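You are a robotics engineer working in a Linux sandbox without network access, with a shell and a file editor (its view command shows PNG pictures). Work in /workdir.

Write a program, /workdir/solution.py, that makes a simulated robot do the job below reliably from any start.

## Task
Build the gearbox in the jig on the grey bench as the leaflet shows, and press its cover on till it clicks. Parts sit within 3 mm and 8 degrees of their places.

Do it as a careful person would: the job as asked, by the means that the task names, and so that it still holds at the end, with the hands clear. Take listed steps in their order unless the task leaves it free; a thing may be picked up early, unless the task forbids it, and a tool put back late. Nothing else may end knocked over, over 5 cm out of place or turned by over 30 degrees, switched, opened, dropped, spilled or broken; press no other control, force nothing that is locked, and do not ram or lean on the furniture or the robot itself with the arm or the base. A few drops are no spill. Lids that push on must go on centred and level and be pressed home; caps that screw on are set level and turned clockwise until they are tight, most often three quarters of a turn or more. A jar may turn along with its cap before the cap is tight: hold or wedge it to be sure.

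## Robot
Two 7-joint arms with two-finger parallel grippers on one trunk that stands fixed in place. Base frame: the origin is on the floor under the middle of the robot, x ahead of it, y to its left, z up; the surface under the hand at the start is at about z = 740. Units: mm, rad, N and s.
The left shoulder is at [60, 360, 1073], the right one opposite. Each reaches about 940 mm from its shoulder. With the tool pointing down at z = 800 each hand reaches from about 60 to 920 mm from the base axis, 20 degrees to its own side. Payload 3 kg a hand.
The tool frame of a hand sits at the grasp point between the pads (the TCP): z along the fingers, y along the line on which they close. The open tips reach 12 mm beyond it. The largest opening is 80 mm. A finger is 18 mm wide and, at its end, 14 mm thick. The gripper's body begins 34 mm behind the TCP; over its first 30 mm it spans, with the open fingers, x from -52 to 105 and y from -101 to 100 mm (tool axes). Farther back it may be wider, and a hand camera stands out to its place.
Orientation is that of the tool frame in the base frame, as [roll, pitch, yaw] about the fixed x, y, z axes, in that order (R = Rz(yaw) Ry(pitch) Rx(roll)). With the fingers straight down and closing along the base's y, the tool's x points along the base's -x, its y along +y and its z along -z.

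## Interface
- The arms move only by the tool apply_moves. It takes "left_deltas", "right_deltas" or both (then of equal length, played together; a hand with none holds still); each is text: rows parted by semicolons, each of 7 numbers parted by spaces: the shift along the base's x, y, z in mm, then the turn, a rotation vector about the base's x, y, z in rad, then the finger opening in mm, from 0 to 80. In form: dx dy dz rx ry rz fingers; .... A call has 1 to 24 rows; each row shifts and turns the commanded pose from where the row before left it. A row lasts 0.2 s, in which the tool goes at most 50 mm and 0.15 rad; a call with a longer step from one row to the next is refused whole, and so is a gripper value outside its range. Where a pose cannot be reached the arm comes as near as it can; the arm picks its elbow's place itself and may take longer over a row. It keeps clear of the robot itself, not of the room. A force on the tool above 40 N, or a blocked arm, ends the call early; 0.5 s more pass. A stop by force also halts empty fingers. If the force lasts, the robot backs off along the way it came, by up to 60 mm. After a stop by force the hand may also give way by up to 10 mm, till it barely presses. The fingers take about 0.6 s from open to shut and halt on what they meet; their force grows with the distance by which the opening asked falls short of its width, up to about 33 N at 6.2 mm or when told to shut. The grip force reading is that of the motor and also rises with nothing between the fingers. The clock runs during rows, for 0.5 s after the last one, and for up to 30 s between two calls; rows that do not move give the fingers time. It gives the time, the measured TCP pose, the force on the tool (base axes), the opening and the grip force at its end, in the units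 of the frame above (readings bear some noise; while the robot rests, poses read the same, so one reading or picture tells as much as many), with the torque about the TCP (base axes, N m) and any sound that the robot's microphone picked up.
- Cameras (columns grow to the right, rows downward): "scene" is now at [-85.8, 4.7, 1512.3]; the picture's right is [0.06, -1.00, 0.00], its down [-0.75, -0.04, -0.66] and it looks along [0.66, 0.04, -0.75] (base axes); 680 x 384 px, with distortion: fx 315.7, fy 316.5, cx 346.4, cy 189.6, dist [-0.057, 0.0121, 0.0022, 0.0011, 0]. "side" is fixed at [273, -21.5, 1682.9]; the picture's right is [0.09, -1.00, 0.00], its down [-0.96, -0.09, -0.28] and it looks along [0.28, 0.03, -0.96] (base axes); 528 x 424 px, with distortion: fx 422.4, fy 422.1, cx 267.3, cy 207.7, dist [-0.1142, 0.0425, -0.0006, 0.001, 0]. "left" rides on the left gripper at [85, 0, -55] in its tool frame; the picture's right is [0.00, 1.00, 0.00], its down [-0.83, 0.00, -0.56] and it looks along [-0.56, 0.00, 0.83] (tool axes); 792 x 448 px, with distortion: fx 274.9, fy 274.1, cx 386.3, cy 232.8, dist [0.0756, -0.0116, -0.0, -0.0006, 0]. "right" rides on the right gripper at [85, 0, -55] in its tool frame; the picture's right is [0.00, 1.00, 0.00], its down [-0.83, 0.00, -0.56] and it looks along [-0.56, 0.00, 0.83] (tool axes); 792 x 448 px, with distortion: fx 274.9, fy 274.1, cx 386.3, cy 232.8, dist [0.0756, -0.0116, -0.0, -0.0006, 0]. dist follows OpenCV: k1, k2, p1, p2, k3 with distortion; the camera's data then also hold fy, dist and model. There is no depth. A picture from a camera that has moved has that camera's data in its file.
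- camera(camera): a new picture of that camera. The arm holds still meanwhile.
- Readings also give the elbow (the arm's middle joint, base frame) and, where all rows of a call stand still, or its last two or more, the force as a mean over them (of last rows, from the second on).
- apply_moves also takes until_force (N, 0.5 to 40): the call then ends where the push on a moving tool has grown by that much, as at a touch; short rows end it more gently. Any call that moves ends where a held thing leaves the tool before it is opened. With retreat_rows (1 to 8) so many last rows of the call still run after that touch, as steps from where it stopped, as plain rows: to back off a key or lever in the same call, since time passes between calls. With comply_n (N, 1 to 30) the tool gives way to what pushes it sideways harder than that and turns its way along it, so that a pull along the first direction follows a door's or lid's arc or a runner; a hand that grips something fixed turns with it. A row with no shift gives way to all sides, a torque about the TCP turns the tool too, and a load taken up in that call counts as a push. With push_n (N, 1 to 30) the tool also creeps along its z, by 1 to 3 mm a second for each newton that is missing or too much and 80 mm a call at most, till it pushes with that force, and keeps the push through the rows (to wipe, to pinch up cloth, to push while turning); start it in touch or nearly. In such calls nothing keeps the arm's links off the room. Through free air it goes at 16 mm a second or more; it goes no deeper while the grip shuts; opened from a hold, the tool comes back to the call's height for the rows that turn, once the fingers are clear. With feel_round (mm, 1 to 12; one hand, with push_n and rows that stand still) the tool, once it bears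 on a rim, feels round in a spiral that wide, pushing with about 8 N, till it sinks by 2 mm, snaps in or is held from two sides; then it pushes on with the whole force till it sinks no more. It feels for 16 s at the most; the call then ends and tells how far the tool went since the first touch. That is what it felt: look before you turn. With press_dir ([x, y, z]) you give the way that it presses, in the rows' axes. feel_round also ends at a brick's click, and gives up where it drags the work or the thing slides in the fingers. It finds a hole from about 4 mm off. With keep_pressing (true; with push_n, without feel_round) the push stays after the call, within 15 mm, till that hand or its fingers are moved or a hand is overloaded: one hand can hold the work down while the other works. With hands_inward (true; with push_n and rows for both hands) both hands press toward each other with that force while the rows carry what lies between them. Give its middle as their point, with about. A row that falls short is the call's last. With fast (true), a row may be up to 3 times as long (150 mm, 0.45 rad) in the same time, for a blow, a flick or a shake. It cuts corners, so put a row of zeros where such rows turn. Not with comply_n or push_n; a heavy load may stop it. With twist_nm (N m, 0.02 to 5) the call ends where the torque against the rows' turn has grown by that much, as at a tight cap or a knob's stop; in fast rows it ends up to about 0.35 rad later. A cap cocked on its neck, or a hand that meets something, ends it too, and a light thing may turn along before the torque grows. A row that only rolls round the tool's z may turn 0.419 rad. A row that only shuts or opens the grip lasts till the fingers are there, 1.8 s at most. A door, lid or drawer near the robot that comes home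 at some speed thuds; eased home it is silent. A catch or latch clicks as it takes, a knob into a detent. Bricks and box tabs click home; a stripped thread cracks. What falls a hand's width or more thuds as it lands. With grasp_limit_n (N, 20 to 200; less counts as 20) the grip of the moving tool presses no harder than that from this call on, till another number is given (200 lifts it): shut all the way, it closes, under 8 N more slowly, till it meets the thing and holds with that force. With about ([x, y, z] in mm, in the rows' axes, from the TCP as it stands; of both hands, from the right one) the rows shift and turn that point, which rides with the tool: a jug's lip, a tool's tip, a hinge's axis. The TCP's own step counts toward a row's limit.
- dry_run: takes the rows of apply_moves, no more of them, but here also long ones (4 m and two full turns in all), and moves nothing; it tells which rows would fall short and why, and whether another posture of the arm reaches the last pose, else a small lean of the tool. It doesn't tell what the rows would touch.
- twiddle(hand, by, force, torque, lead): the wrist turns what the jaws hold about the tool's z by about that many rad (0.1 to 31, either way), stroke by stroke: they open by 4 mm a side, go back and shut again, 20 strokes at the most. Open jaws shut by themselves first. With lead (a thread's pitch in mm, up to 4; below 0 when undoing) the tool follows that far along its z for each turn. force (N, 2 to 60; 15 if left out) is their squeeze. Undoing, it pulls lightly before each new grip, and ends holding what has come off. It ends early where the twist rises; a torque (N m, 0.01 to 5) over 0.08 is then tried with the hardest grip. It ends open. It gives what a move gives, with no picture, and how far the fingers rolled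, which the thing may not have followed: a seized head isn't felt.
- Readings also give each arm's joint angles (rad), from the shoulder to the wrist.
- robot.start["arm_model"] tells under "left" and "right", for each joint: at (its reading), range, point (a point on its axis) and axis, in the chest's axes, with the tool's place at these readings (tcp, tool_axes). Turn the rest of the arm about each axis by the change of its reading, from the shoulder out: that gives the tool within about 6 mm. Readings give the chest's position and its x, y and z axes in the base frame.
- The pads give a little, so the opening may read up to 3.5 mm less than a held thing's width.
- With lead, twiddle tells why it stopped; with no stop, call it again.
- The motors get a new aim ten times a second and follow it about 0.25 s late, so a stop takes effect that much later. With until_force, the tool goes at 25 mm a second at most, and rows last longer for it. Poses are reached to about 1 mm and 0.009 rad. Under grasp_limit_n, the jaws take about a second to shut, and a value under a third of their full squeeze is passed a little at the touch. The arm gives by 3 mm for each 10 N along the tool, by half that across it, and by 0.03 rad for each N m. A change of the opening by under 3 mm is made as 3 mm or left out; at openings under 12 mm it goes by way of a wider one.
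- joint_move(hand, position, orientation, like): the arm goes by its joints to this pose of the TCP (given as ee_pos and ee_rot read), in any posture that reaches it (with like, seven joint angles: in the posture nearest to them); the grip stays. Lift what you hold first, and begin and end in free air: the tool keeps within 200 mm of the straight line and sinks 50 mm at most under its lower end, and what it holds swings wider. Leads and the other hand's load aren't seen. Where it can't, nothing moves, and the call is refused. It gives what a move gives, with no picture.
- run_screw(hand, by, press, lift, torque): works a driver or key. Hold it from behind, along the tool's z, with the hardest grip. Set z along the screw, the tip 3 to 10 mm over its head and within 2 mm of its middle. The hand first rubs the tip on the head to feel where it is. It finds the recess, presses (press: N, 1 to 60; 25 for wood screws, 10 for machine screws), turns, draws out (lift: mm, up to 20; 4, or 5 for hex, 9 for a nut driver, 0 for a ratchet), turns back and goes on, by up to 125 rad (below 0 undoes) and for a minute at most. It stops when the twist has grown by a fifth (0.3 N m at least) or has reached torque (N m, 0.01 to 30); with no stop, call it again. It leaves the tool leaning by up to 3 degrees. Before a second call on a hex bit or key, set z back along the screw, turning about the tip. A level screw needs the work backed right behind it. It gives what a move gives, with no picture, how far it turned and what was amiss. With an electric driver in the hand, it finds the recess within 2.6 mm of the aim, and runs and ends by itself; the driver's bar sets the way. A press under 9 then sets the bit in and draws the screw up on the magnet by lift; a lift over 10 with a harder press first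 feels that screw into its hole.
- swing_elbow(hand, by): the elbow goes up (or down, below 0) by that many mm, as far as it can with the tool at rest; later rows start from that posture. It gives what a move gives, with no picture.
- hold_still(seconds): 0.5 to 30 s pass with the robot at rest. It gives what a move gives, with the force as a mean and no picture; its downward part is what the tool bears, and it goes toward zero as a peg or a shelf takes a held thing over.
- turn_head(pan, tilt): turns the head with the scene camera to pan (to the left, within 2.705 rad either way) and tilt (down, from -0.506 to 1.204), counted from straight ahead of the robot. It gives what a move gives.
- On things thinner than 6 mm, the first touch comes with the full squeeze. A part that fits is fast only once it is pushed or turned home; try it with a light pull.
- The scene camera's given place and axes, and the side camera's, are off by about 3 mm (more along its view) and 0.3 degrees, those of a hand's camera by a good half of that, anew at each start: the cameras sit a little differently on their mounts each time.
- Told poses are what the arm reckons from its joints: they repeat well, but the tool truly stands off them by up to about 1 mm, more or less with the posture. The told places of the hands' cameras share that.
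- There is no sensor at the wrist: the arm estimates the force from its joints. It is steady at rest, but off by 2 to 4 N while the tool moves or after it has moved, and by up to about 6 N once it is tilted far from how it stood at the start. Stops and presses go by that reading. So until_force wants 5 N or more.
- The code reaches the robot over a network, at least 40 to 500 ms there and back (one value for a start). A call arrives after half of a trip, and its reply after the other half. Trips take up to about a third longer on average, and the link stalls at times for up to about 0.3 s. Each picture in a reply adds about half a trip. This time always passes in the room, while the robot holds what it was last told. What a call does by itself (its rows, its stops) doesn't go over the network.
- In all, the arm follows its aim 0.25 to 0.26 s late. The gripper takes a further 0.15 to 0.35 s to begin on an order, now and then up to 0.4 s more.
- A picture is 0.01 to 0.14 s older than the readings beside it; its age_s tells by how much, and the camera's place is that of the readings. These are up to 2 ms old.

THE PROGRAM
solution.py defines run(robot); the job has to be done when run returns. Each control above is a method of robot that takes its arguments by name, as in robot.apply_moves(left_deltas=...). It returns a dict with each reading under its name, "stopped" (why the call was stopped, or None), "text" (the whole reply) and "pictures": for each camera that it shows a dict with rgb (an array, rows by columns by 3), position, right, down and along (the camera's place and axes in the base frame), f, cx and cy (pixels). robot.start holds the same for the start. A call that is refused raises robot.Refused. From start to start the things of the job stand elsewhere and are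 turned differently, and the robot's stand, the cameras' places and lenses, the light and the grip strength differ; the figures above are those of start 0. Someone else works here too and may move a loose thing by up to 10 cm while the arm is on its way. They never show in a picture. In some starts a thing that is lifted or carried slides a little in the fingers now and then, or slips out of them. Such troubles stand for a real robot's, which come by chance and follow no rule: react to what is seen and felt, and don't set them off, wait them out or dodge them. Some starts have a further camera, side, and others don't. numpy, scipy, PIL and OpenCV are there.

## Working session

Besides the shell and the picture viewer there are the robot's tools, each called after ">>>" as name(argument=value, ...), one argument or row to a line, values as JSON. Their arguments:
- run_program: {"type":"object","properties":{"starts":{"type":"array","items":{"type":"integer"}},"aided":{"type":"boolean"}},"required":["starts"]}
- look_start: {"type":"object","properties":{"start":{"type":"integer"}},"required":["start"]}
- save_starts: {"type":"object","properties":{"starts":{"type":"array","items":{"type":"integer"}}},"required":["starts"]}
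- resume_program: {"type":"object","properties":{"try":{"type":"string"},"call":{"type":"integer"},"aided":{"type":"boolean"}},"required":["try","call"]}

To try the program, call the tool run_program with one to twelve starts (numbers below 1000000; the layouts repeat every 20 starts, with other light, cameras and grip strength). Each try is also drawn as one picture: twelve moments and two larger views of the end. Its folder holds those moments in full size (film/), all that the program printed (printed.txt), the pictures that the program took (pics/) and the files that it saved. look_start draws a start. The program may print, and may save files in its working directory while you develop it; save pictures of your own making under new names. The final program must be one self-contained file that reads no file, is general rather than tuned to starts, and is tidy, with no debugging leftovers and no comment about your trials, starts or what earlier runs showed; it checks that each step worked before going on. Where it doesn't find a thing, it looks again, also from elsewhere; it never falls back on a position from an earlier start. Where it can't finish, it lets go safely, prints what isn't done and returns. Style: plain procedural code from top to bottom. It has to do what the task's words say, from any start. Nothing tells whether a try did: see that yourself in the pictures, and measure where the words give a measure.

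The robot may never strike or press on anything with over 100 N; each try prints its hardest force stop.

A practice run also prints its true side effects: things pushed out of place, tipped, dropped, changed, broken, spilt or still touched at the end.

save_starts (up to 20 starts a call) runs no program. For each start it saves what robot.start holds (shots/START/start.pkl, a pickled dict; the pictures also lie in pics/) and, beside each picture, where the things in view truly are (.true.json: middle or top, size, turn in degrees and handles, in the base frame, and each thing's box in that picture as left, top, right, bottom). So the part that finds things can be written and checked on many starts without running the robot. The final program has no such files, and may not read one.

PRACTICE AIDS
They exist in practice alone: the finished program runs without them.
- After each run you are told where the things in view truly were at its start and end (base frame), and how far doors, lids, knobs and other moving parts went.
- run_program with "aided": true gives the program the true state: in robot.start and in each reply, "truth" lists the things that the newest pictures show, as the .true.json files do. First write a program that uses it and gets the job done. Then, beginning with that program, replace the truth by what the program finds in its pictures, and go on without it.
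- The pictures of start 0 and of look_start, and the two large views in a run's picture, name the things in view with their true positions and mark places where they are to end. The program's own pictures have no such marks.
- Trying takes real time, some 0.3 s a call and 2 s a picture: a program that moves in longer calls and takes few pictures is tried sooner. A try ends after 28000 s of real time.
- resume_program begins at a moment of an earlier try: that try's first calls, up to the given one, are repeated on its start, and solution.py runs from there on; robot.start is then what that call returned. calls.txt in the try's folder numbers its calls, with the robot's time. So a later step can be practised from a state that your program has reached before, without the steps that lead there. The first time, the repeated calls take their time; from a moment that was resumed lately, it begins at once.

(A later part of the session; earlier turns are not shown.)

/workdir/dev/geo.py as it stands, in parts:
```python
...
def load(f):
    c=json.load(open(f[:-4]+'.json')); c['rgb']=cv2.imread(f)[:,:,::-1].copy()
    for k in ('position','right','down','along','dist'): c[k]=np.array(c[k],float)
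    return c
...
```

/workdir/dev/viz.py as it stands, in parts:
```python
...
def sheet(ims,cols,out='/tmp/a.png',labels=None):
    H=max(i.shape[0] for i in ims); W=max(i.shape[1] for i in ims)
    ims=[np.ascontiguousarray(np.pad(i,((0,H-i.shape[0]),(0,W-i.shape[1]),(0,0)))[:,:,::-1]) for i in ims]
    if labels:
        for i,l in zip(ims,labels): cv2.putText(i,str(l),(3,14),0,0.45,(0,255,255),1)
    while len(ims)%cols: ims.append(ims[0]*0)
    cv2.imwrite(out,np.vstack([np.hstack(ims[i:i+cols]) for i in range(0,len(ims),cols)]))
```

View /tmp/a.png

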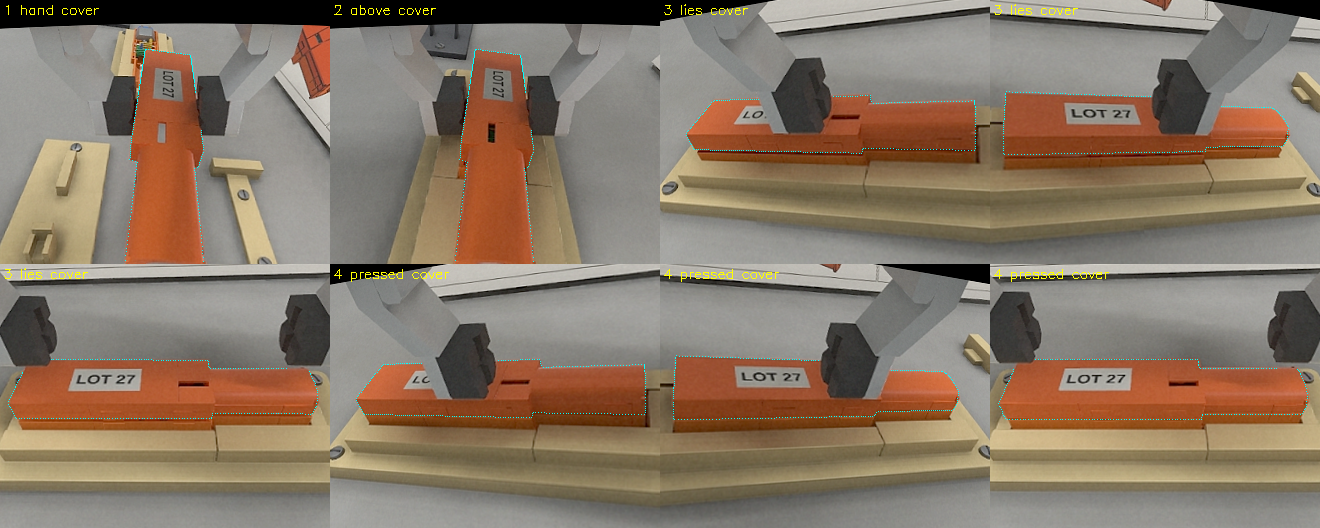

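>>> run_program(
  starts=[0,1,2,3,4,5,6,7,8,9],
  aided=true,
)

```text
start 0: the program ran to its end; ended at 44 s after 33 calls; force stops 0; side effects: none; picture: runs/016_start0/film.png
truly, at the start (base frame, mm): pinion motor middle [470.0, 147.0, 748.0], turned 16.0 degrees; yellow crown gear middle [730.0, 86.0, 745.0], turned -7.0 degrees; blue spur gear middle [575.0, 197.0, 760.0], turned -90.0 degrees; green cam gear middle [575.0, 113.0, 760.0], turned -90.0 degrees; white plunger middle [575.0, -160.0, 757.0], turned 90.0 degrees; black lever middle [560.0, -256.0, 747.0], turned 8.0 degrees; labelled cover middle [715.0, -112.0, 744.0], turned -69.0 degrees; open housing middle [615.0, -20.0, 754.0], turned -90.0 degrees; orange fish middle [730.0, -360.0, 759.0], turned -140.0 degrees; pond disc middle [600.0, -405.0, 754.0], turned -90.0 degrees; orange fish middle [730.0, -404.0, 759.0], turned -90.0 degrees; gearbox leaflet middle [891.0, 45.0, 873.0], turned -83.0 degrees; orange fish middle [730.0, -448.0, 759.0], turned -40.0 degrees; purple fish middle [730.0, -492.0, 759.0], turned -115.0 degrees
truly, at the end (base frame, mm): pinion motor middle [470.0, 147.0, 748.0], turned 16.0 degrees; yellow crown gear middle [730.0, 86.0, 745.0], turned -7.0 degrees; blue spur gear middle [575.0, 197.0, 760.0], turned -90.0 degrees; green cam gear middle [575.0, 113.0, 760.0], turned -90.0 degrees; white plunger middle [575.0, -160.0, 757.0], turned 90.0 degrees; black lever middle [560.0, -256.0, 747.0], turned 8.0 degrees; labelled cover middle [715.0, -112.0, 744.0], turned -69.0 degrees; pond disc middle [600.0, -405.0, 754.0], turned -90.0 degrees; game tub middle [615.0, -619.0, 755.0], turned -90.0 degrees; purple fish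 middle [730.0, -492.0, 759.0], turned -115.0 degrees; game motor middle [566.0, -781.0, 748.0], turned -4.0 degrees; purple fish middle [730.0, -536.0, 759.0], turned -65.0 degrees; orange fish middle [730.0, -448.0, 759.0], turned -40.0 degrees; purple fish middle [730.0, -580.0, 759.0], turned -15.0 degrees; orange fish middle [730.0, -404.0, 759.0], turned -90.0 degrees; orange fish middle [730.0, -360.0, 759.0], turned -140.0 degrees

start 1: the program ran to its end; ended at 47 s after 33 calls; force stops 0; side effects: none; picture: runs/016_start1/film.png
truly, at the start (base frame, mm): pinion motor middle [695.0, 93.0, 748.0], turned -93.0 degrees; yellow crown gear middle [758.0, 156.0, 745.0], turned -52.0 degrees; blue spur gear middle [625.0, 197.0, 760.0], turned -90.0 degrees; green cam gear middle [625.0, 113.0, 760.0], turned -90.0 degrees; white plunger middle [625.0, -160.0, 757.0], turned 90.0 degrees; black lever middle [648.0, -272.0, 747.0], turned 60.0 degrees; labelled cover middle [725.0, -185.0, 754.0], turned -90.0 degrees; pond disc middle [650.0, -405.0, 754.0], turned -90.0 degrees; open housing middle [665.0, -20.0, 754.0], turned -90.0 degrees; orange fish middle [780.0, -360.0, 759.0], turned -140.0 degrees; orange fish middle [780.0, -404.0, 759.0], turned -90.0 degrees; orange fish middle [780.0, -448.0, 759.0], turned -40.0 degrees; gearbox leaflet middle [903.0, -99.0, 873.0], turned -79.0 degrees
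truly, at the end (base frame, mm): pinion motor middle [695.0, 93.0, 748.0], turned -93.0 degrees; yellow crown gear middle [758.0, 156.0, 745.0], turned -52.0 degrees; blue spur gear middle [625.0, 197.0, 760.0], turned -90.0 degrees; green cam gear middle [625.0, 113.0, 760.0], turned -90.0 degrees; white plunger middle [625.0, -160.0, 757.0], turned 90.0 degrees; black lever middle [648.0, -272.0, 747.0], turned 60.0 degrees; labelled cover middle [725.0, -185.0, 754.0], turned -90.0 degrees; pond disc middle [650.0, -405.0, 754.0], turned -90.0 degrees; game tub middle [665.0, -620.0, 755.0], turned -90.0 degrees; game motor middle [616.0, -781.0, 748.0], turned -4.0 degrees; purple fish middle [780.0, -492.0, 759.0], turned -115.0 degrees

start 2: the program ran to its end; ended at 36 s after 33 calls; force stops 0; side effects: none; picture: runs/016_start2/film.png
truly, at the start (base frame, mm): pinion motor middle [585.0, 300.0, 748.0], turned 87.0 degrees; yellow crown gear middle [727.0, 32.0, 745.0], turned -119.0 degrees; blue spur gear middle [625.0, 247.0, 760.0], turned -90.0 degrees; green cam gear middle [625.0, 163.0, 760.0], turned -90.0 degrees; white plunger middle [625.0, -110.0, 757.0], turned 90.0 degrees; black lever middle [524.0, -110.0, 747.0], turned -74.0 degrees; labelled cover middle [682.0, -182.0, 744.0], turned -82.0 degrees; open housing middle [665.0, 30.0, 754.0], turned -90.0 degrees; pond disc middle [650.0, -355.0, 754.0], turned -90.0 degrees; orange fish middle [780.0, -310.0, 759.0], turned -140.0 degrees; orange fish middle [780.0, -354.0, 759.0], turned -90.0 degrees; gearbox leaflet middle [925.0, -49.0, 873.0], turned -101.0 degrees; orange fish middle [780.0, -398.0, 759.0], turned -40.0 degrees
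truly, at the end (base frame, mm): pinion motor middle [585.0, 300.0, 748.0], turned 87.0 degrees; yellow crown gear middle [727.0, 32.0, 745.0], turned -119.0 degrees; blue spur gear middle [625.0, 247.0, 760.0], turned -90.0 degrees; green cam gear middle [625.0, 163.0, 760.0], turned -90.0 degrees; white plunger middle [625.0, -110.0, 757.0], turned 90.0 degrees; black lever middle [524.0, -110.0, 747.0], turned -74.0 degrees; labelled cover middle [682.0, -182.0, 744.0], turned -82.0 degrees; game tub middle [665.0, -570.0, 755.0], turned -90.0 degrees; pond disc middle [650.0, -355.0, 754.0], turned -90.0 degrees; game motor middle [616.0, -731.0, 748.0], turned -4.0 degrees; purple fish middle [780.0, -486.0, 759.0], turned -65.0 degrees

start 3: the program ran to its end; ended at 37 s after 33 calls; force stops 0; side effects: none; picture: runs/016_start3/film.png
truly, at the start (base frame, mm): pinion motor middle [569.0, -112.0, 748.0], turned -70.0 degrees; yellow crown gear middle [655.0, -194.0, 745.0], turned 126.0 degrees; blue spur gear middle [675.0, 97.0, 760.0], turned -90.0 degrees; green cam gear middle [675.0, 13.0, 760.0], turned -90.0 degrees; white plunger middle [675.0, -260.0, 757.0], turned 90.0 degrees; black lever middle [700.0, -257.0, 748.0], turned -128.0 degrees; labelled cover middle [774.0, -324.0, 754.0], turned -92.0 degrees; open housing middle [715.0, -120.0, 754.0], turned -90.0 degrees; pond disc middle [700.0, -505.0, 754.0], turned -90.0 degrees
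truly, at the end (base frame, mm): pinion motor middle [569.0, -112.0, 748.0], turned -70.0 degrees; yellow crown gear middle [655.0, -194.0, 745.0], turned 126.0 degrees; blue spur gear middle [675.0, 97.0, 760.0], turned -90.0 degrees; green cam gear middle [675.0, 13.0, 760.0], turned -90.0 degrees; white plunger middle [675.0, -260.0, 757.0], turned 90.0 degrees; black lever middle [700.0, -257.0, 748.0], turned -128.0 degrees; labelled cover middle [774.0, -324.0, 754.0], turned -92.0 degrees; pond disc middle [700.0, -505.0, 754.0], turned -90.0 degrees

start 4: the program ran to its end; ended at 36 s after 33 calls; force stops 0; side effects: none; picture: runs/016_start4/film.png
truly, at the start (base frame, mm): pinion motor middle [583.0, 64.0, 748.0], turned 60.0 degrees; yellow crown gear middle [549.0, -114.0, 745.0], turned 71.0 degrees; blue spur gear middle [625.0, 247.0, 760.0], turned -90.0 degrees; green cam gear middle [625.0, 163.0, 760.0], turned -90.0 degrees; white plunger middle [625.0, -110.0, 757.0], turned 90.0 degrees; black lever middle [684.0, -160.0, 747.0], turned 144.0 degrees; labelled cover middle [745.0, -130.0, 750.0], turned -91.0 degrees; open housing middle [665.0, 30.0, 754.0], turned -90.0 degrees; pond disc middle [650.0, -355.0, 754.0], turned -90.0 degrees; gearbox leaflet middle [921.0, 17.0, 873.0], turned -102.0 degrees; orange fish middle [780.0, -310.0, 759.0], turned -140.0 degrees; orange fish middle [780.0, -354.0, 759.0], turned -90.0 degrees
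truly, at the end (base frame, mm): pinion motor middle [583.0, 64.0, 748.0], turned 60.0 degrees; yellow crown gear middle [549.0, -114.0, 745.0], turned 71.0 degrees; blue spur gear middle [625.0, 247.0, 760.0], turned -90.0 degrees; green cam gear middle [625.0, 163.0, 760.0], turned -90.0 degrees; white plunger middle [625.0, -110.0, 757.0], turned 90.0 degrees; black lever middle [684.0, -160.0, 747.0], turned 144.0 degrees; labelled cover middle [745.0, -130.0, 750.0], turned -91.0 degrees; game tub middle [665.0, -569.0, 755.0], turned -90.0 degrees; pond disc middle [650.0, -355.0, 754.0], turned -90.0 degrees; game motor middle [616.0, -731.0, 748.0], turned -4.0 degrees; purple fish middle [780.0, -486.0, 759.0], turned -65.0 degrees

start 5: the program ran to its end; ended at 37 s after 33 calls; force stops 0; side effects: none; picture: runs/016_start5/film.png
truly, at the start (base frame, mm): pinion motor middle [494.0, 156.0, 748.0], turned 74.0 degrees; yellow crown gear middle [521.0, -62.0, 745.0], turned -56.0 degrees; blue spur gear middle [575.0, 197.0, 760.0], turned -90.0 degrees; green cam gear middle [575.0, 113.0, 760.0], turned -90.0 degrees; white plunger middle [575.0, -160.0, 757.0], turned 90.0 degrees; black lever middle [575.0, 44.0, 746.0], turned -133.0 degrees; labelled cover middle [631.0, -185.0, 744.0], turned -94.0 degrees; gearbox leaflet middle [839.0, -17.0, 873.0], turned -94.0 degrees; orange fish middle [730.0, -360.0, 759.0], turned -140.0 degrees; open housing middle [615.0, -20.0, 754.0], turned -90.0 degrees; orange fish middle [730.0, -404.0, 759.0], turned -90.0 degrees; pond disc middle [600.0, -405.0, 754.0], turned -90.0 degrees; orange fish middle [730.0, -448.0, 759.0], turned -40.0 degrees; purple fish middle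 [730.0, -492.0, 759.0], turned -115.0 degrees; purple fish middle [730.0, -536.0, 759.0], turned -65.0 degrees
truly, at the end (base frame, mm): pinion motor middle [494.0, 156.0, 748.0], turned 74.0 degrees; yellow crown gear middle [521.0, -62.0, 745.0], turned -56.0 degrees; blue spur gear middle [575.0, 197.0, 760.0], turned -90.0 degrees; green cam gear middle [575.0, 113.0, 760.0], turned -90.0 degrees; white plunger middle [575.0, -160.0, 757.0], turned 90.0 degrees; black lever middle [575.0, 44.0, 746.0], turned -133.0 degrees; labelled cover middle [631.0, -185.0, 744.0], turned -94.0 degrees; pond disc middle [600.0, -405.0, 754.0], turned -90.0 degrees; game tub middle [615.0, -619.0, 755.0], turned -90.0 degrees; purple fish middle [730.0, -492.0, 759.0], turned -115.0 degrees; game motor middle [566.0, -781.0, 748.0], turned -4.0 degrees; purple fish middle [730.0, -536.0, 759.0], turned -65.0 degrees; orange fish middle [730.0, -448.0, 759.0], turned -40.0 degrees; purple fish middle [730.0, -580.0, 759.0], turned -15.0 degrees; orange fish middle [730.0, -404.0, 759.0], turned -90.0 degrees; orange fish middle [730.0, -360.0, 759.0], turned -140.0 degrees

start 6: the program ran to its end; ended at 40 s after 33 calls; force stops 0; side effects: none; picture: runs/016_start6/film.png
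truly, at the start (base frame, mm): pinion motor middle [504.0, 156.0, 748.0], turned 102.0 degrees; yellow crown gear middle [735.0, 118.0, 745.0], turned 48.0 degrees; blue spur gear middle [575.0, 197.0, 760.0], turned -90.0 degrees; green cam gear middle [575.0, 113.0, 760.0], turned -90.0 degrees; white plunger middle [575.0, -160.0, 757.0], turned 90.0 degrees; black lever middle [664.0, -25.0, 743.0], turned -146.0 degrees; labelled cover middle [739.0, -158.0, 744.0], turned -88.0 degrees; open housing middle [615.0, -20.0, 754.0], turned -90.0 degrees; pond disc middle [600.0, -405.0, 754.0], turned -90.0 degrees; orange fish middle [730.0, -360.0, 759.0], turned -140.0 degrees; orange fish middle [730.0, -404.0, 759.0], turned -90.0 degrees; gearbox leaflet middle [892.0, -61.0, 873.0], turned -88.0 degrees; orange fish middle [730.0, -448.0, 759.0], turned -40.0 degrees
truly, at the end (base frame, mm): pinion motor middle [504.0, 156.0, 748.0], turned 102.0 degrees; yellow crown gear middle [735.0, 118.0, 745.0], turned 48.0 degrees; blue spur gear middle [575.0, 197.0, 760.0], turned -90.0 degrees; green cam gear middle [575.0, 113.0, 760.0], turned -90.0 degrees; white plunger middle [575.0, -160.0, 757.0], turned 90.0 degrees; black lever middle [664.0, -25.0, 743.0], turned -146.0 degrees; labelled cover middle [739.0, -158.0, 744.0], turned -88.0 degrees; pond disc middle [600.0, -405.0, 754.0], turned -90.0 degrees; game tub middle [615.0, -619.0, 755.0], turned -90.0 degrees; purple fish middle [730.0, -492.0, 759.0], turned -115.0 degrees; game motor middle [566.0, -781.0, 748.0], turned -4.0 degrees; purple fish middle [730.0, -536.0, 759.0], turned -65.0 degrees; orange fish middle [730.0, -448.0, 759.0], turned -40.0 degrees; purple fish middle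 [730.0, -580.0, 759.0], turned -15.0 degrees; orange fish middle [730.0, -404.0, 759.0], turned -90.0 degrees; orange fish middle [730.0, -360.0, 759.0], turned -140.0 degrees

start 7: the program ran to its end; ended at 42 s after 33 calls; force stops 0; side effects: none; picture: runs/016_start7/film.png
truly, at the start (base frame, mm): pinion motor middle [540.0, 194.0, 748.0], turned 160.0 degrees; yellow crown gear middle [727.0, 16.0, 745.0], turned 161.0 degrees; blue spur gear middle [575.0, 97.0, 760.0], turned -90.0 degrees; green cam gear middle [575.0, 13.0, 760.0], turned -90.0 degrees; white plunger middle [575.0, -260.0, 757.0], turned 90.0 degrees; black lever middle [682.0, -77.0, 747.0], turned -20.0 degrees; labelled cover middle [628.0, -328.0, 744.0], turned -96.0 degrees; open housing middle [615.0, -120.0, 754.0], turned -90.0 degrees; pond disc middle [600.0, -505.0, 754.0], turned -90.0 degrees
truly, at the end (base frame, mm): pinion motor middle [540.0, 194.0, 748.0], turned 160.0 degrees; yellow crown gear middle [727.0, 16.0, 745.0], turned 161.0 degrees; blue spur gear middle [575.0, 97.0, 760.0], turned -90.0 degrees; green cam gear middle [575.0, 13.0, 760.0], turned -90.0 degrees; white plunger middle [575.0, -260.0, 757.0], turned 90.0 degrees; black lever middle [682.0, -77.0, 747.0], turned -20.0 degrees; labelled cover middle [628.0, -328.0, 744.0], turned -96.0 degrees; pond disc middle [600.0, -505.0, 754.0], turned -90.0 degrees; game tub middle [615.0, -719.0, 755.0], turned -90.0 degrees; orange fish middle [730.0, -504.0, 759.0], turned -90.0 degrees; orange fish middle [730.0, -460.0, 759.0], turned -140.0 degrees; orange fish middle [730.0, -548.0, 759.0], turned -40.0 degrees; purple fish middle [730.0, -592.0, 759.0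], turned -115.0 degrees; purple fish middle [730.0, -636.0, 759.0], turned -65.0 degrees; purple fish middle [730.0, -680.0, 759.0], turned -15.0 degrees

start 8: the program ran to its end; ended at 41 s after 33 calls; force stops 0; side effects: none; picture: runs/016_start8/film.png
truly, at the start (base frame, mm): pinion motor middle [679.0, -17.0, 748.0], turned -135.0 degrees; yellow crown gear middle [714.0, 106.0, 745.0], turned 157.0 degrees; blue spur gear middle [575.0, 197.0, 760.0], turned -90.0 degrees; green cam gear middle [575.0, 113.0, 760.0], turned -90.0 degrees; white plunger middle [575.0, -160.0, 757.0], turned 90.0 degrees; black lever middle [625.0, -214.0, 747.0], turned -122.0 degrees; labelled cover middle [736.0, -196.0, 744.0], turned -90.0 degrees; pond disc middle [600.0, -405.0, 754.0], turned -90.0 degrees; orange fish middle [730.0, -360.0, 759.0], turned -140.0 degrees; open housing middle [615.0, -20.0, 754.0], turned -90.0 degrees; orange fish middle [730.0, -404.0, 759.0], turned -90.0 degrees; orange fish middle [730.0, -448.0, 759.0], turned -40.0 degrees; purple fish middle [730.0, -492.0, 759.0], turned -115.0 degrees; gearbox leaflet middle [890.0, -53.0, 873.0], turned -89.0 degrees; purple fish middle [730.0, -536.0, 759.0], turned -65.0 degrees
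truly, at the end (base frame, mm): pinion motor middle [679.0, -17.0, 748.0], turned -135.0 degrees; yellow crown gear middle [714.0, 106.0, 745.0], turned 157.0 degrees; blue spur gear middle [575.0, 197.0, 760.0], turned -90.0 degrees; green cam gear middle [575.0, 113.0, 760.0], turned -90.0 degrees; white plunger middle [575.0, -160.0, 757.0], turned 90.0 degrees; black lever middle [625.0, -214.0, 747.0], turned -122.0 degrees; labelled cover middle [736.0, -196.0, 744.0], turned -90.0 degrees; pond disc middle [600.0, -405.0, 754.0], turned -90.0 degrees; game tub middle [615.0, -619.0, 755.0], turned -90.0 degrees; purple fish middle [730.0, -492.0, 759.0], turned -115.0 degrees; game motor middle [566.0, -781.0, 748.0], turned -4.0 degrees; purple fish middle [730.0, -536.0, 759.0], turned -65.0 degrees; orange fish middle [730.0, -448.0, 759.0], turned -40.0 degrees; purple fish middle [730.0, -580.0, 759.0], turned -15.0 degrees; orange fish middle [730.0, -404.0, 759.0], turned -90.0 degrees; orange fish middle [730.0, -360.0, 759.0], turned -140.0 degrees

start 9: the program ran to its end; ended at 52 s after 33 calls; force stops 0; side effects: none; picture: runs/016_start9/film.png
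truly, at the start (base frame, mm): pinion motor middle [442.0, 298.0, 748.0], turned -120.0 degrees; yellow crown gear middle [737.0, 90.0, 745.0], turned 13.0 degrees; blue spur gear middle [575.0, 247.0, 760.0], turned -90.0 degrees; green cam gear middle [575.0, 163.0, 760.0], turned -90.0 degrees; white plunger middle [575.0, -110.0, 757.0], turned 90.0 degrees; black lever middle [498.0, 99.0, 747.0], turned -109.0 degrees; labelled cover middle [720.0, -37.0, 744.0], turned -95.0 degrees; open housing middle [615.0, 30.0, 754.0], turned -90.0 degrees; gearbox leaflet middle [883.0, 18.0, 873.0], turned -97.0 degrees; orange fish middle [730.0, -310.0, 759.0], turned -140.0 degrees; orange fish middle [730.0, -354.0, 759.0], turned -90.0 degrees; pond disc middle [600.0, -355.0, 754.0], turned -90.0 degrees; orange fish middle [730.0, -398.0, 759.0], turned -40.0 degrees
truly, at the end (base frame, mm): pinion motor middle [442.0, 298.0, 748.0], turned -120.0 degrees; yellow crown gear middle [737.0, 90.0, 745.0], turned 13.0 degrees; blue spur gear middle [575.0, 247.0, 760.0], turned -90.0 degrees; green cam gear middle [575.0, 163.0, 760.0], turned -90.0 degrees; white plunger middle [575.0, -110.0, 757.0], turned 90.0 degrees; black lever middle [498.0, 99.0, 747.0], turned -109.0 degrees; labelled cover middle [720.0, -37.0, 744.0], turned -95.0 degrees; game tub middle [615.0, -569.0, 755.0], turned -90.0 degrees; pond disc middle [600.0, -355.0, 754.0], turned -90.0 degrees; game motor middle [566.0, -731.0, 748.0], turned -4.0 degrees; purple fish middle [730.0, -486.0, 759.0], turned -65.0 degrees; purple fish middle [730.0, -530.0, 759.0], turned -15.0 degrees; purple fish middle [730.0, -442.0, 759.0], turned -115.0 degrees; orange fish middle [730.0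, -398.0, 759.0], turned -40.0 degrees; orange fish middle [730.0, -354.0, 759.0], turned -90.0 degrees
```

>>> run_program(
  starts=[10,11,12,13,14,15,16,17,18,19],
  aided=true,
)

```text
start 10: the program ran to its end; ended at 49 s after 33 calls; force stops 0; side effects: none; picture: runs/017_start10/film.png
truly, at the start (base frame, mm): pinion motor middle [597.0, 108.0, 748.0], turned -96.0 degrees; yellow crown gear middle [783.0, 163.0, 745.0], turned 127.0 degrees; blue spur gear middle [675.0, 297.0, 760.0], turned -90.0 degrees; green cam gear middle [675.0, 213.0, 760.0], turned -90.0 degrees; white plunger middle [675.0, -60.0, 757.0], turned 90.0 degrees; black lever middle [699.0, -123.0, 747.0], turned 87.0 degrees; labelled cover middle [737.0, -106.0, 744.0], turned -83.0 degrees; pond disc middle [700.0, -305.0, 754.0], turned -90.0 degrees; orange fish middle [830.0, -260.0, 759.0], turned -140.0 degrees; orange fish middle [830.0, -304.0, 759.0], turned -90.0 degrees; open housing middle [715.0, 80.0, 754.0], turned -90.0 degrees; orange fish middle [830.0, -348.0, 759.0], turned -40.0 degrees; purple fish middle [830.0, -392.0, 759.0], turned -115.0 degrees; purple fish middle [830.0, -436.0, 759.0], turned -65.0 degrees; gearbox leaflet middle [929.0, 132.0, 873.0], turned -86.0 degrees
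truly, at the end (base frame, mm): pinion motor middle [597.0, 108.0, 748.0], turned -96.0 degrees; yellow crown gear middle [783.0, 163.0, 745.0], turned 127.0 degrees; blue spur gear middle [675.0, 297.0, 760.0], turned -90.0 degrees; green cam gear middle [675.0, 213.0, 760.0], turned -90.0 degrees; white plunger middle [675.0, -60.0, 757.0], turned 90.0 degrees; black lever middle [699.0, -123.0, 747.0], turned 87.0 degrees; labelled cover middle [737.0, -106.0, 744.0], turned -83.0 degrees; game motor middle [666.0, -680.0, 748.0], turned -4.0 degrees; game tub middle [715.0, -519.0, 755.0], turned -90.0 degrees; pond disc middle [700.0, -305.0, 754.0], turned -90.0 degrees

start 11: the program ran to its end; ended at 44 s after 33 calls; force stops 0; side effects: none; picture: runs/017_start11/film.png
truly, at the start (base frame, mm): pinion motor middle [700.0, 175.0, 748.0], turned -172.0 degrees; yellow crown gear middle [600.0, 126.0, 745.0], turned 139.0 degrees; blue spur gear middle [625.0, 247.0, 760.0], turned -90.0 degrees; green cam gear middle [625.0, 163.0, 760.0], turned -90.0 degrees; white plunger middle [625.0, -110.0, 757.0], turned 90.0 degrees; black lever middle [715.0, 5.0, 747.0], turned 1.0 degrees; labelled cover middle [674.0, -184.0, 744.0], turned -96.0 degrees; pond disc middle [650.0, -355.0, 754.0], turned -90.0 degrees; orange fish middle [780.0, -310.0, 759.0], turned -140.0 degrees; orange fish middle [780.0, -354.0, 759.0], turned -90.0 degrees; orange fish middle [780.0, -398.0, 759.0], turned -40.0 degrees; open housing middle [665.0, 30.0, 754.0], turned -90.0 degrees; purple fish middle [780.0, -442.0, 759.0], turned -115.0 degrees; gearbox leaflet middle [896.0, 80.0, 873.0], turned -96.0 degrees; purple fish middle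 [780.0, -486.0, 759.0], turned -65.0 degrees; purple fish middle [780.0, -530.0, 759.0], turned -15.0 degrees
truly, at the end (base frame, mm): pinion motor middle [700.0, 175.0, 748.0], turned -172.0 degrees; yellow crown gear middle [600.0, 126.0, 745.0], turned 139.0 degrees; blue spur gear middle [625.0, 247.0, 760.0], turned -90.0 degrees; green cam gear middle [625.0, 163.0, 760.0], turned -90.0 degrees; white plunger middle [625.0, -110.0, 757.0], turned 90.0 degrees; black lever middle [715.0, 5.0, 747.0], turned 1.0 degrees; labelled cover middle [674.0, -184.0, 744.0], turned -96.0 degrees; game tub middle [665.0, -569.0, 755.0], turned -90.0 degrees; pond disc middle [650.0, -355.0, 754.0], turned -90.0 degrees; game motor middle [616.0, -731.0, 748.0], turned -4.0 degrees; purple fish middle [780.0, -486.0, 759.0], turned -65.0 degrees; purple fish middle [780.0, -530.0, 759.0], turned -15.0 degrees

start 12: the program ran to its end; ended at 39 s after 33 calls; force stops 0; side effects: none; picture: runs/017_start12/film.png
truly, at the start (base frame, mm): pinion motor middle [715.0, 307.0, 748.0], turned -58.0 degrees; yellow crown gear middle [587.0, -59.0, 745.0], turned -1.0 degrees; blue spur gear middle [675.0, 247.0, 760.0], turned -90.0 degrees; green cam gear middle [675.0, 163.0, 760.0], turned -90.0 degrees; white plunger middle [675.0, -110.0, 757.0], turned 90.0 degrees; black lever middle [717.0, -75.0, 747.0], turned -14.0 degrees; labelled cover middle [775.0, -135.0, 754.0], turned -90.0 degrees; open housing middle [715.0, 30.0, 754.0], turned -90.0 degrees; pond disc middle [700.0, -355.0, 754.0], turned -90.0 degrees
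truly, at the end (base frame, mm): pinion motor middle [715.0, 307.0, 748.0], turned -58.0 degrees; yellow crown gear middle [587.0, -59.0, 745.0], turned -1.0 degrees; blue spur gear middle [675.0, 247.0, 760.0], turned -90.0 degrees; green cam gear middle [675.0, 163.0, 760.0], turned -90.0 degrees; white plunger middle [675.0, -110.0, 757.0], turned 90.0 degrees; black lever middle [717.0, -75.0, 747.0], turned -14.0 degrees; labelled cover middle [775.0, -135.0, 754.0], turned -90.0 degrees; game tub middle [715.0, -569.0, 755.0], turned -90.0 degrees; pond disc middle [700.0, -355.0, 754.0], turned -90.0 degrees; game motor middle [666.0, -730.0, 748.0], turned -4.0 degrees

start 13: the program ran to its end; ended at 37 s after 33 calls; force stops 0; side effects: none; picture: runs/017_start13/film.png
truly, at the start (base frame, mm): pinion motor middle [678.0, 113.0, 748.0], turned 133.0 degrees; yellow crown gear middle [719.0, -94.0, 745.0], turned 68.0 degrees; blue spur gear middle [575.0, 197.0, 760.0], turned -90.0 degrees; green cam gear middle [575.0, 113.0, 760.0], turned -90.0 degrees; white plunger middle [575.0, -160.0, 757.0], turned 90.0 degrees; black lever middle [634.0, -180.0, 747.0], turned 36.0 degrees; labelled cover middle [675.0, -185.0, 754.0], turned -90.0 degrees; open housing middle [615.0, -20.0, 754.0], turned -90.0 degrees; pond disc middle [600.0, -405.0, 754.0], turned -90.0 degrees; orange fish middle [730.0, -360.0, 759.0], turned -140.0 degrees; orange fish middle [730.0, -404.0, 759.0], turned -90.0 degrees; orange fish middle [730.0, -448.0, 759.0], turned -40.0 degrees; gearbox leaflet middle [877.0, -17.0, 873.0], turned -98.0 degrees; purple fish middle [730.0, -492.0, 759.0], turned -115.0 degrees
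truly, at the end (base frame, mm): pinion motor middle [678.0, 113.0, 748.0], turned 133.0 degrees; yellow crown gear middle [719.0, -94.0, 745.0], turned 68.0 degrees; blue spur gear middle [575.0, 197.0, 760.0], turned -90.0 degrees; green cam gear middle [575.0, 113.0, 760.0], turned -90.0 degrees; white plunger middle [575.0, -160.0, 757.0], turned 90.0 degrees; black lever middle [634.0, -180.0, 747.0], turned 36.0 degrees; labelled cover middle [675.0, -185.0, 754.0], turned -90.0 degrees; pond disc middle [600.0, -405.0, 754.0], turned -90.0 degrees; game tub middle [615.0, -619.0, 755.0], turned -90.0 degrees; purple fish middle [730.0, -492.0, 759.0], turned -115.0 degrees; game motor middle [566.0, -781.0, 748.0], turned -4.0 degrees; purple fish middle [730.0, -536.0, 759.0], turned -65.0 degrees; orange fish middle [730.0, -448.0, 759.0], turned -40.0 degrees; purple fish middle [730.0, -580.0, 759.0], turned -15.0 degrees; orange fish middle [730.0, -404.0, 759.0], turned -90.0 degrees; orange fish middle [730.0, -360.0, 759.0], turned -140.0 degrees

start 14: the program ran to its end; ended at 40 s after 33 calls; force stops 0; side effects: none; picture: runs/017_start14/film.png
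truly, at the start (base frame, mm): pinion motor middle [515.0, 97.0, 748.0], turned -17.0 degrees; yellow crown gear middle [548.0, -153.0, 746.0], turned 128.0 degrees; blue spur gear middle [575.0, 197.0, 760.0], turned -90.0 degrees; green cam gear middle [575.0, 113.0, 760.0], turned -90.0 degrees; white plunger middle [575.0, -160.0, 757.0], turned 90.0 degrees; black lever middle [513.0, -240.0, 747.0], turned 118.0 degrees; labelled cover middle [675.0, -185.0, 754.0], turned -90.0 degrees; orange fish middle [730.0, -360.0, 759.0], turned -140.0 degrees; open housing middle [615.0, -20.0, 754.0], turned -90.0 degrees; pond disc middle [600.0, -405.0, 754.0], turned -90.0 degrees; orange fish middle [730.0, -404.0, 759.0], turned -90.0 degrees; gearbox leaflet middle [854.0, -62.0, 873.0], turned -78.0 degrees; orange fish middle [730.0, -448.0, 759.0], turned -40.0 degrees; purple fish middle [730.0, -492.0, 759.0], turned -115.0 degrees
truly, at the end (base frame, mm): pinion motor middle [515.0, 97.0, 748.0], turned -17.0 degrees; yellow crown gear middle [548.0, -153.0, 746.0], turned 128.0 degrees; blue spur gear middle [575.0, 197.0, 760.0], turned -90.0 degrees; green cam gear middle [575.0, 113.0, 760.0], turned -90.0 degrees; white plunger middle [575.0, -160.0, 757.0], turned 90.0 degrees; black lever middle [513.0, -240.0, 747.0], turned 118.0 degrees; labelled cover middle [675.0, -185.0, 754.0], turned -90.0 degrees; pond disc middle [600.0, -405.0, 754.0], turned -90.0 degrees; game tub middle [615.0, -619.0, 755.0], turned -90.0 degrees; game motor middle [566.0, -781.0, 748.0], turned -4.0 degrees; purple fish middle [730.0, -492.0, 759.0], turned -115.0 degrees; purple fish middle [730.0, -536.0, 759.0], turned -65.0 degrees; orange fish middle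 [730.0, -448.0, 759.0], turned -40.0 degrees; purple fish middle [730.0, -580.0, 759.0], turned -15.0 degrees; orange fish middle [730.0, -404.0, 759.0], turned -90.0 degrees; orange fish middle [730.0, -360.0, 759.0], turned -140.0 degrees

start 15: the program ran to its end; ended at 40 s after 33 calls; force stops 0; side effects: none; picture: runs/017_start15/film.png
truly, at the start (base frame, mm): pinion motor middle [518.0, -28.0, 748.0], turned 33.0 degrees; yellow crown gear middle [649.0, 150.0, 745.0], turned 37.0 degrees; blue spur gear middle [575.0, 197.0, 760.0], turned -90.0 degrees; green cam gear middle [575.0, 113.0, 760.0], turned -90.0 degrees; white plunger middle [575.0, -160.0, 757.0], turned 90.0 degrees; black lever middle [543.0, -69.0, 747.0], turned -176.0 degrees; labelled cover middle [676.0, -181.0, 754.0], turned -93.0 degrees; pond disc middle [600.0, -405.0, 754.0], turned -90.0 degrees; orange fish middle [730.0, -360.0, 759.0], turned -140.0 degrees; orange fish middle [730.0, -404.0, 759.0], turned -90.0 degrees; orange fish middle [730.0, -448.0, 759.0], turned -40.0 degrees; purple fish middle [730.0, -492.0, 759.0], turned -115.0 degrees; purple fish middle [730.0, -536.0, 759.0], turned -65.0 degrees; open housing middle [615.0, -20.0, 754.0], turned -90.0 degrees; gearbox leaflet middle [850.0, -94.0, 873.0], turned -87.0 degrees; purple fish middle [730.0, -580.0, 759.0], turned -15.0 degrees
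truly, at the end (base frame, mm): pinion motor middle [518.0, -28.0, 748.0], turned 33.0 degrees; yellow crown gear middle [649.0, 150.0, 745.0], turned 37.0 degrees; blue spur gear middle [575.0, 197.0, 760.0], turned -90.0 degrees; green cam gear middle [575.0, 113.0, 760.0], turned -90.0 degrees; white plunger middle [575.0, -160.0, 757.0], turned 90.0 degrees; black lever middle [543.0, -69.0, 747.0], turned -176.0 degrees; labelled cover middle [676.0, -181.0, 754.0], turned -93.0 degrees; pond disc middle [600.0, -405.0, 754.0], turned -90.0 degrees; game tub middle [615.0, -619.0, 755.0], turned -90.0 degrees; purple fish middle [730.0, -492.0, 759.0], turned -115.0 degrees; game motor middle [566.0, -781.0, 748.0], turned -4.0 degrees; purple fish middle [730.0, -536.0, 759.0], turned -65.0 degrees; orange fish middle [730.0, -448.0, 759.0], turned -40.0 degrees; purple fish middle [730.0, -580.0, 759.0], turned -15.0 degrees; orange fish middle [730.0, -404.0, 759.0], turned -90.0 degrees; orange fish middle [730.0, -360.0, 759.0], turned -140.0 degrees

start 16: the program ran to its end; ended at 50 s after 33 calls; force stops 0; side effects: none; picture: runs/017_start16/film.png
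truly, at the start (base frame, mm): pinion motor middle [596.0, 63.0, 748.0], turned -36.0 degrees; yellow crown gear middle [761.0, 215.0, 745.0], turned 145.0 degrees; blue spur gear middle [675.0, 197.0, 760.0], turned -90.0 degrees; green cam gear middle [675.0, 113.0, 760.0], turned -90.0 degrees; white plunger middle [675.0, -160.0, 757.0], turned 90.0 degrees; black lever middle [792.0, 82.0, 747.0], turned -133.0 degrees; labelled cover middle [777.0, -62.0, 744.0], turned -91.0 degrees; pond disc middle [700.0, -405.0, 754.0], turned -90.0 degrees; open housing middle [715.0, -20.0, 754.0], turned -90.0 degrees; orange fish middle [830.0, -360.0, 759.0], turned -140.0 degrees; orange fish middle [830.0, -404.0, 759.0], turned -90.0 degrees
truly, at the end (base frame, mm): pinion motor middle [596.0, 63.0, 748.0], turned -36.0 degrees; yellow crown gear middle [761.0, 215.0, 745.0], turned 145.0 degrees; blue spur gear middle [675.0, 197.0, 760.0], turned -90.0 degrees; green cam gear middle [675.0, 113.0, 760.0], turned -90.0 degrees; white plunger middle [675.0, -160.0, 757.0], turned 90.0 degrees; black lever middle [792.0, 82.0, 747.0], turned -133.0 degrees; labelled cover middle [777.0, -62.0, 744.0], turned -91.0 degrees; pond disc middle [700.0, -405.0, 754.0], turned -90.0 degrees; game tub middle [715.0, -620.0, 755.0], turned -90.0 degrees

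start 17: the program ran to its end; ended at 43 s after 33 calls; force stops 0; side effects: none; picture: runs/017_start17/film.png
truly, at the start (base frame, mm): pinion motor middle [460.0, -89.0, 748.0], turned 70.0 degrees; yellow crown gear middle [686.0, -49.0, 745.0], turned 88.0 degrees; blue spur gear middle [575.0, 97.0, 760.0], turned -90.0 degrees; green cam gear middle [575.0, 13.0, 760.0], turned -90.0 degrees; white plunger middle [575.0, -260.0, 757.0], turned 90.0 degrees; black lever middle [484.0, -227.0, 747.0], turned 48.0 degrees; labelled cover middle [724.0, -291.0, 744.0], turned -102.0 degrees; open housing middle [615.0, -120.0, 754.0], turned -90.0 degrees; pond disc middle [600.0, -505.0, 754.0], turned -90.0 degrees; orange fish middle [730.0, -460.0, 759.0], turned -140.0 degrees
truly, at the end (base frame, mm): pinion motor middle [460.0, -89.0, 748.0], turned 70.0 degrees; yellow crown gear middle [686.0, -49.0, 745.0], turned 88.0 degrees; blue spur gear middle [575.0, 97.0, 760.0], turned -90.0 degrees; green cam gear middle [575.0, 13.0, 760.0], turned -90.0 degrees; white plunger middle [575.0, -260.0, 757.0], turned 90.0 degrees; black lever middle [484.0, -227.0, 747.0], turned 48.0 degrees; labelled cover middle [724.0, -291.0, 744.0], turned -102.0 degrees; pond disc middle [600.0, -505.0, 754.0], turned -90.0 degrees; game tub middle [615.0, -719.0, 755.0], turned -90.0 degrees; orange fish middle [730.0, -504.0, 759.0], turned -90.0 degrees; orange fish middle [730.0, -460.0, 759.0], turned -140.0 degrees; orange fish middle [730.0, -548.0, 759.0], turned -40.0 degrees; purple fish middle [730.0, -592.0, 759.0], turned -115.0 degrees; purple fish middle [730.0, -636.0, 759.0], turned -65.0 degrees; purple fish middle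 [730.0, -680.0, 759.0], turned -15.0 degrees

start 18: the program ran to its end; ended at 40 s after 33 calls; force stops 0; side effects: none; picture: runs/017_start18/film.png
truly, at the start (base frame, mm): pinion motor middle [737.0, 244.0, 748.0], turned -75.0 degrees; yellow crown gear middle [780.0, 38.0, 745.0], turned -33.0 degrees; blue spur gear middle [625.0, 197.0, 760.0], turned -90.0 degrees; green cam gear middle [625.0, 113.0, 760.0], turned -90.0 degrees; white plunger middle [625.0, -160.0, 757.0], turned 90.0 degrees; black lever middle [605.0, -54.0, 747.0], turned 104.0 degrees; labelled cover middle [792.0, -155.0, 744.0], turned -95.0 degrees; pond disc middle [650.0, -405.0, 754.0], turned -90.0 degrees; orange fish middle [780.0, -360.0, 759.0], turned -140.0 degrees; orange fish middle [780.0, -404.0, 759.0], turned -90.0 degrees; open housing middle [665.0, -20.0, 754.0], turned -90.0 degrees; orange fish middle [780.0, -448.0, 759.0], turned -40.0 degrees; purple fish middle [780.0, -492.0, 759.0], turned -115.0 degrees; purple fish middle [780.0, -536.0, 759.0], turned -65.0 degrees
truly, at the end (base frame, mm): pinion motor middle [737.0, 244.0, 748.0], turned -75.0 degrees; yellow crown gear middle [780.0, 38.0, 745.0], turned -33.0 degrees; blue spur gear middle [625.0, 197.0, 760.0], turned -90.0 degrees; green cam gear middle [625.0, 113.0, 760.0], turned -90.0 degrees; white plunger middle [625.0, -160.0, 757.0], turned 90.0 degrees; black lever middle [605.0, -54.0, 747.0], turned 104.0 degrees; labelled cover middle [792.0, -155.0, 744.0], turned -95.0 degrees; pond disc middle [650.0, -405.0, 754.0], turned -90.0 degrees; game tub middle [665.0, -619.0, 755.0], turned -90.0 degrees; game motor middle [616.0, -781.0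, 748.0], turned -4.0 degrees; purple fish middle [780.0, -492.0, 759.0], turned -115.0 degrees

start 19: the program ran to its end; ended at 41 s after 33 calls; force stops 0; side effects: none; picture: runs/017_start19/film.png
truly, at the start (base frame, mm): pinion motor middle [693.0, 35.0, 748.0], turned -69.0 degrees; yellow crown gear middle [541.0, 104.0, 745.0], turned 150.0 degrees; blue spur gear middle [575.0, 197.0, 760.0], turned -90.0 degrees; green cam gear middle [575.0, 113.0, 760.0], turned -90.0 degrees; white plunger middle [575.0, -160.0, 757.0], turned 90.0 degrees; black lever middle [484.0, -189.0, 747.0], turned 29.0 degrees; labelled cover middle [696.0, -185.0, 750.0], turned -94.0 degrees; pond disc middle [600.0, -405.0, 754.0], turned -90.0 degrees; open housing middle [615.0, -20.0, 754.0], turned -90.0 degrees; orange fish middle [730.0, -360.0, 759.0], turned -140.0 degrees; orange fish middle [730.0, -404.0, 759.0], turned -90.0 degrees; orange fish middle [730.0, -448.0, 759.0], turned -40.0 degrees; gearbox leaflet middle [843.0, 50.0, 873.0], turned -94.0 degrees; purple fish middle [730.0, -492.0, 759.0], turned -115.0 degrees
truly, at the end (base frame, mm): pinion motor middle [693.0, 35.0, 748.0], turned -69.0 degrees; yellow crown gear middle [541.0, 104.0, 745.0], turned 150.0 degrees; blue spur gear middle [575.0, 197.0, 760.0], turned -90.0 degrees; green cam gear middle [575.0, 113.0, 760.0], turned -90.0 degrees; white plunger middle [575.0, -160.0, 757.0], turned 90.0 degrees; black lever middle [484.0, -189.0, 747.0], turned 29.0 degrees; labelled cover middle [696.0, -185.0, 750.0], turned -94.0 degrees; pond disc middle [600.0, -405.0, 754.0], turned -90.0 degrees; game tub middle [615.0, -619.0, 755.0], turned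 -90.0 degrees; purple fish middle [730.0, -492.0, 759.0], turned -115.0 degrees; game motor middle [566.0, -781.0, 748.0], turned -4.0 degrees; purple fish middle [730.0, -536.0, 759.0], turned -65.0 degrees; orange fish middle [730.0, -448.0, 759.0], turned -40.0 degrees; purple fish middle [730.0, -580.0, 759.0], turned -15.0 degrees; orange fish middle [730.0, -404.0, 759.0], turned -90.0 degrees; orange fish middle [730.0, -360.0, 759.0], turned -140.0 degrees
```

```bash
cd /workdir; mkdir -p survey; for d in runs/016_start* runs/017_start*; do cp $d/survey.pkl survey/${d##*start}.pkl; done; df -h . | tail -1; cat > /tmp/h.py <<'E'
import sys; sys.path.insert(0,'dev')
from viz import *
import pickle
for s in range(20):
    V,T,sc,m=pickle.load(open(f'survey/{s}.pkl','rb'))
    print(s,[(n[:7],t['centre'][:2],t['yaw']) for n,t in T.items() if 'leaflet' in n])
V,T,sc,m=pickle.load(open(f'survey/18.pkl','rb'))
sheet([cv2.resize(v['rgb'][::-1,::-1],None,fx=.8,fy=.8,interpolation=cv2.INTER_AREA) for v in V[:2]+V[4:7]]+[sc['rgb'][:358,:633]],2)
E
python /tmp/h.py
```

```text
/dev/vda        252G  2.6G   79G   4% /
0 [('gearbox', [891.0, 45.0], -83.0)]
1 [('gearbox', [903.0, -99.0], -79.0)]
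2 [('gearbox', [925.0, -49.0], -101.0)]
3 [('gearbox', [965.0, -38.0], -96.0)]
4 [('gearbox', [921.0, 17.0], -102.0)]
5 [('gearbox', [839.0, -17.0], -94.0)]
6 [('gearbox', [892.0, -61.0], -88.0)]
7 [('gearbox', [892.0, -193.0], -95.0)]
8 [('gearbox', [890.0, -53.0], -89.0)]
9 [('gearbox', [883.0, 18.0], -97.0)]
10 [('gearbox', [929.0, 132.0], -86.0)]
11 [('gearbox', [896.0, 80.0], -96.0)]
12 [('gearbox', [953.0, 26.0], -104.0)]
13 [('gearbox', [877.0, -17.0], -98.0)]
14 [('gearbox', [854.0, -62.0], -78.0)]
15 [('gearbox', [850.0, -94.0], -87.0)]
16 [('gearbox', [994.0, 50.0], -99.0)]
17 [('gearbox', [884.0, -180.0], -85.0)]
18 [('gearbox', [931.0, 81.0], -90.0)]
19 [('gearbox', [843.0, 50.0], -94.0)]
```

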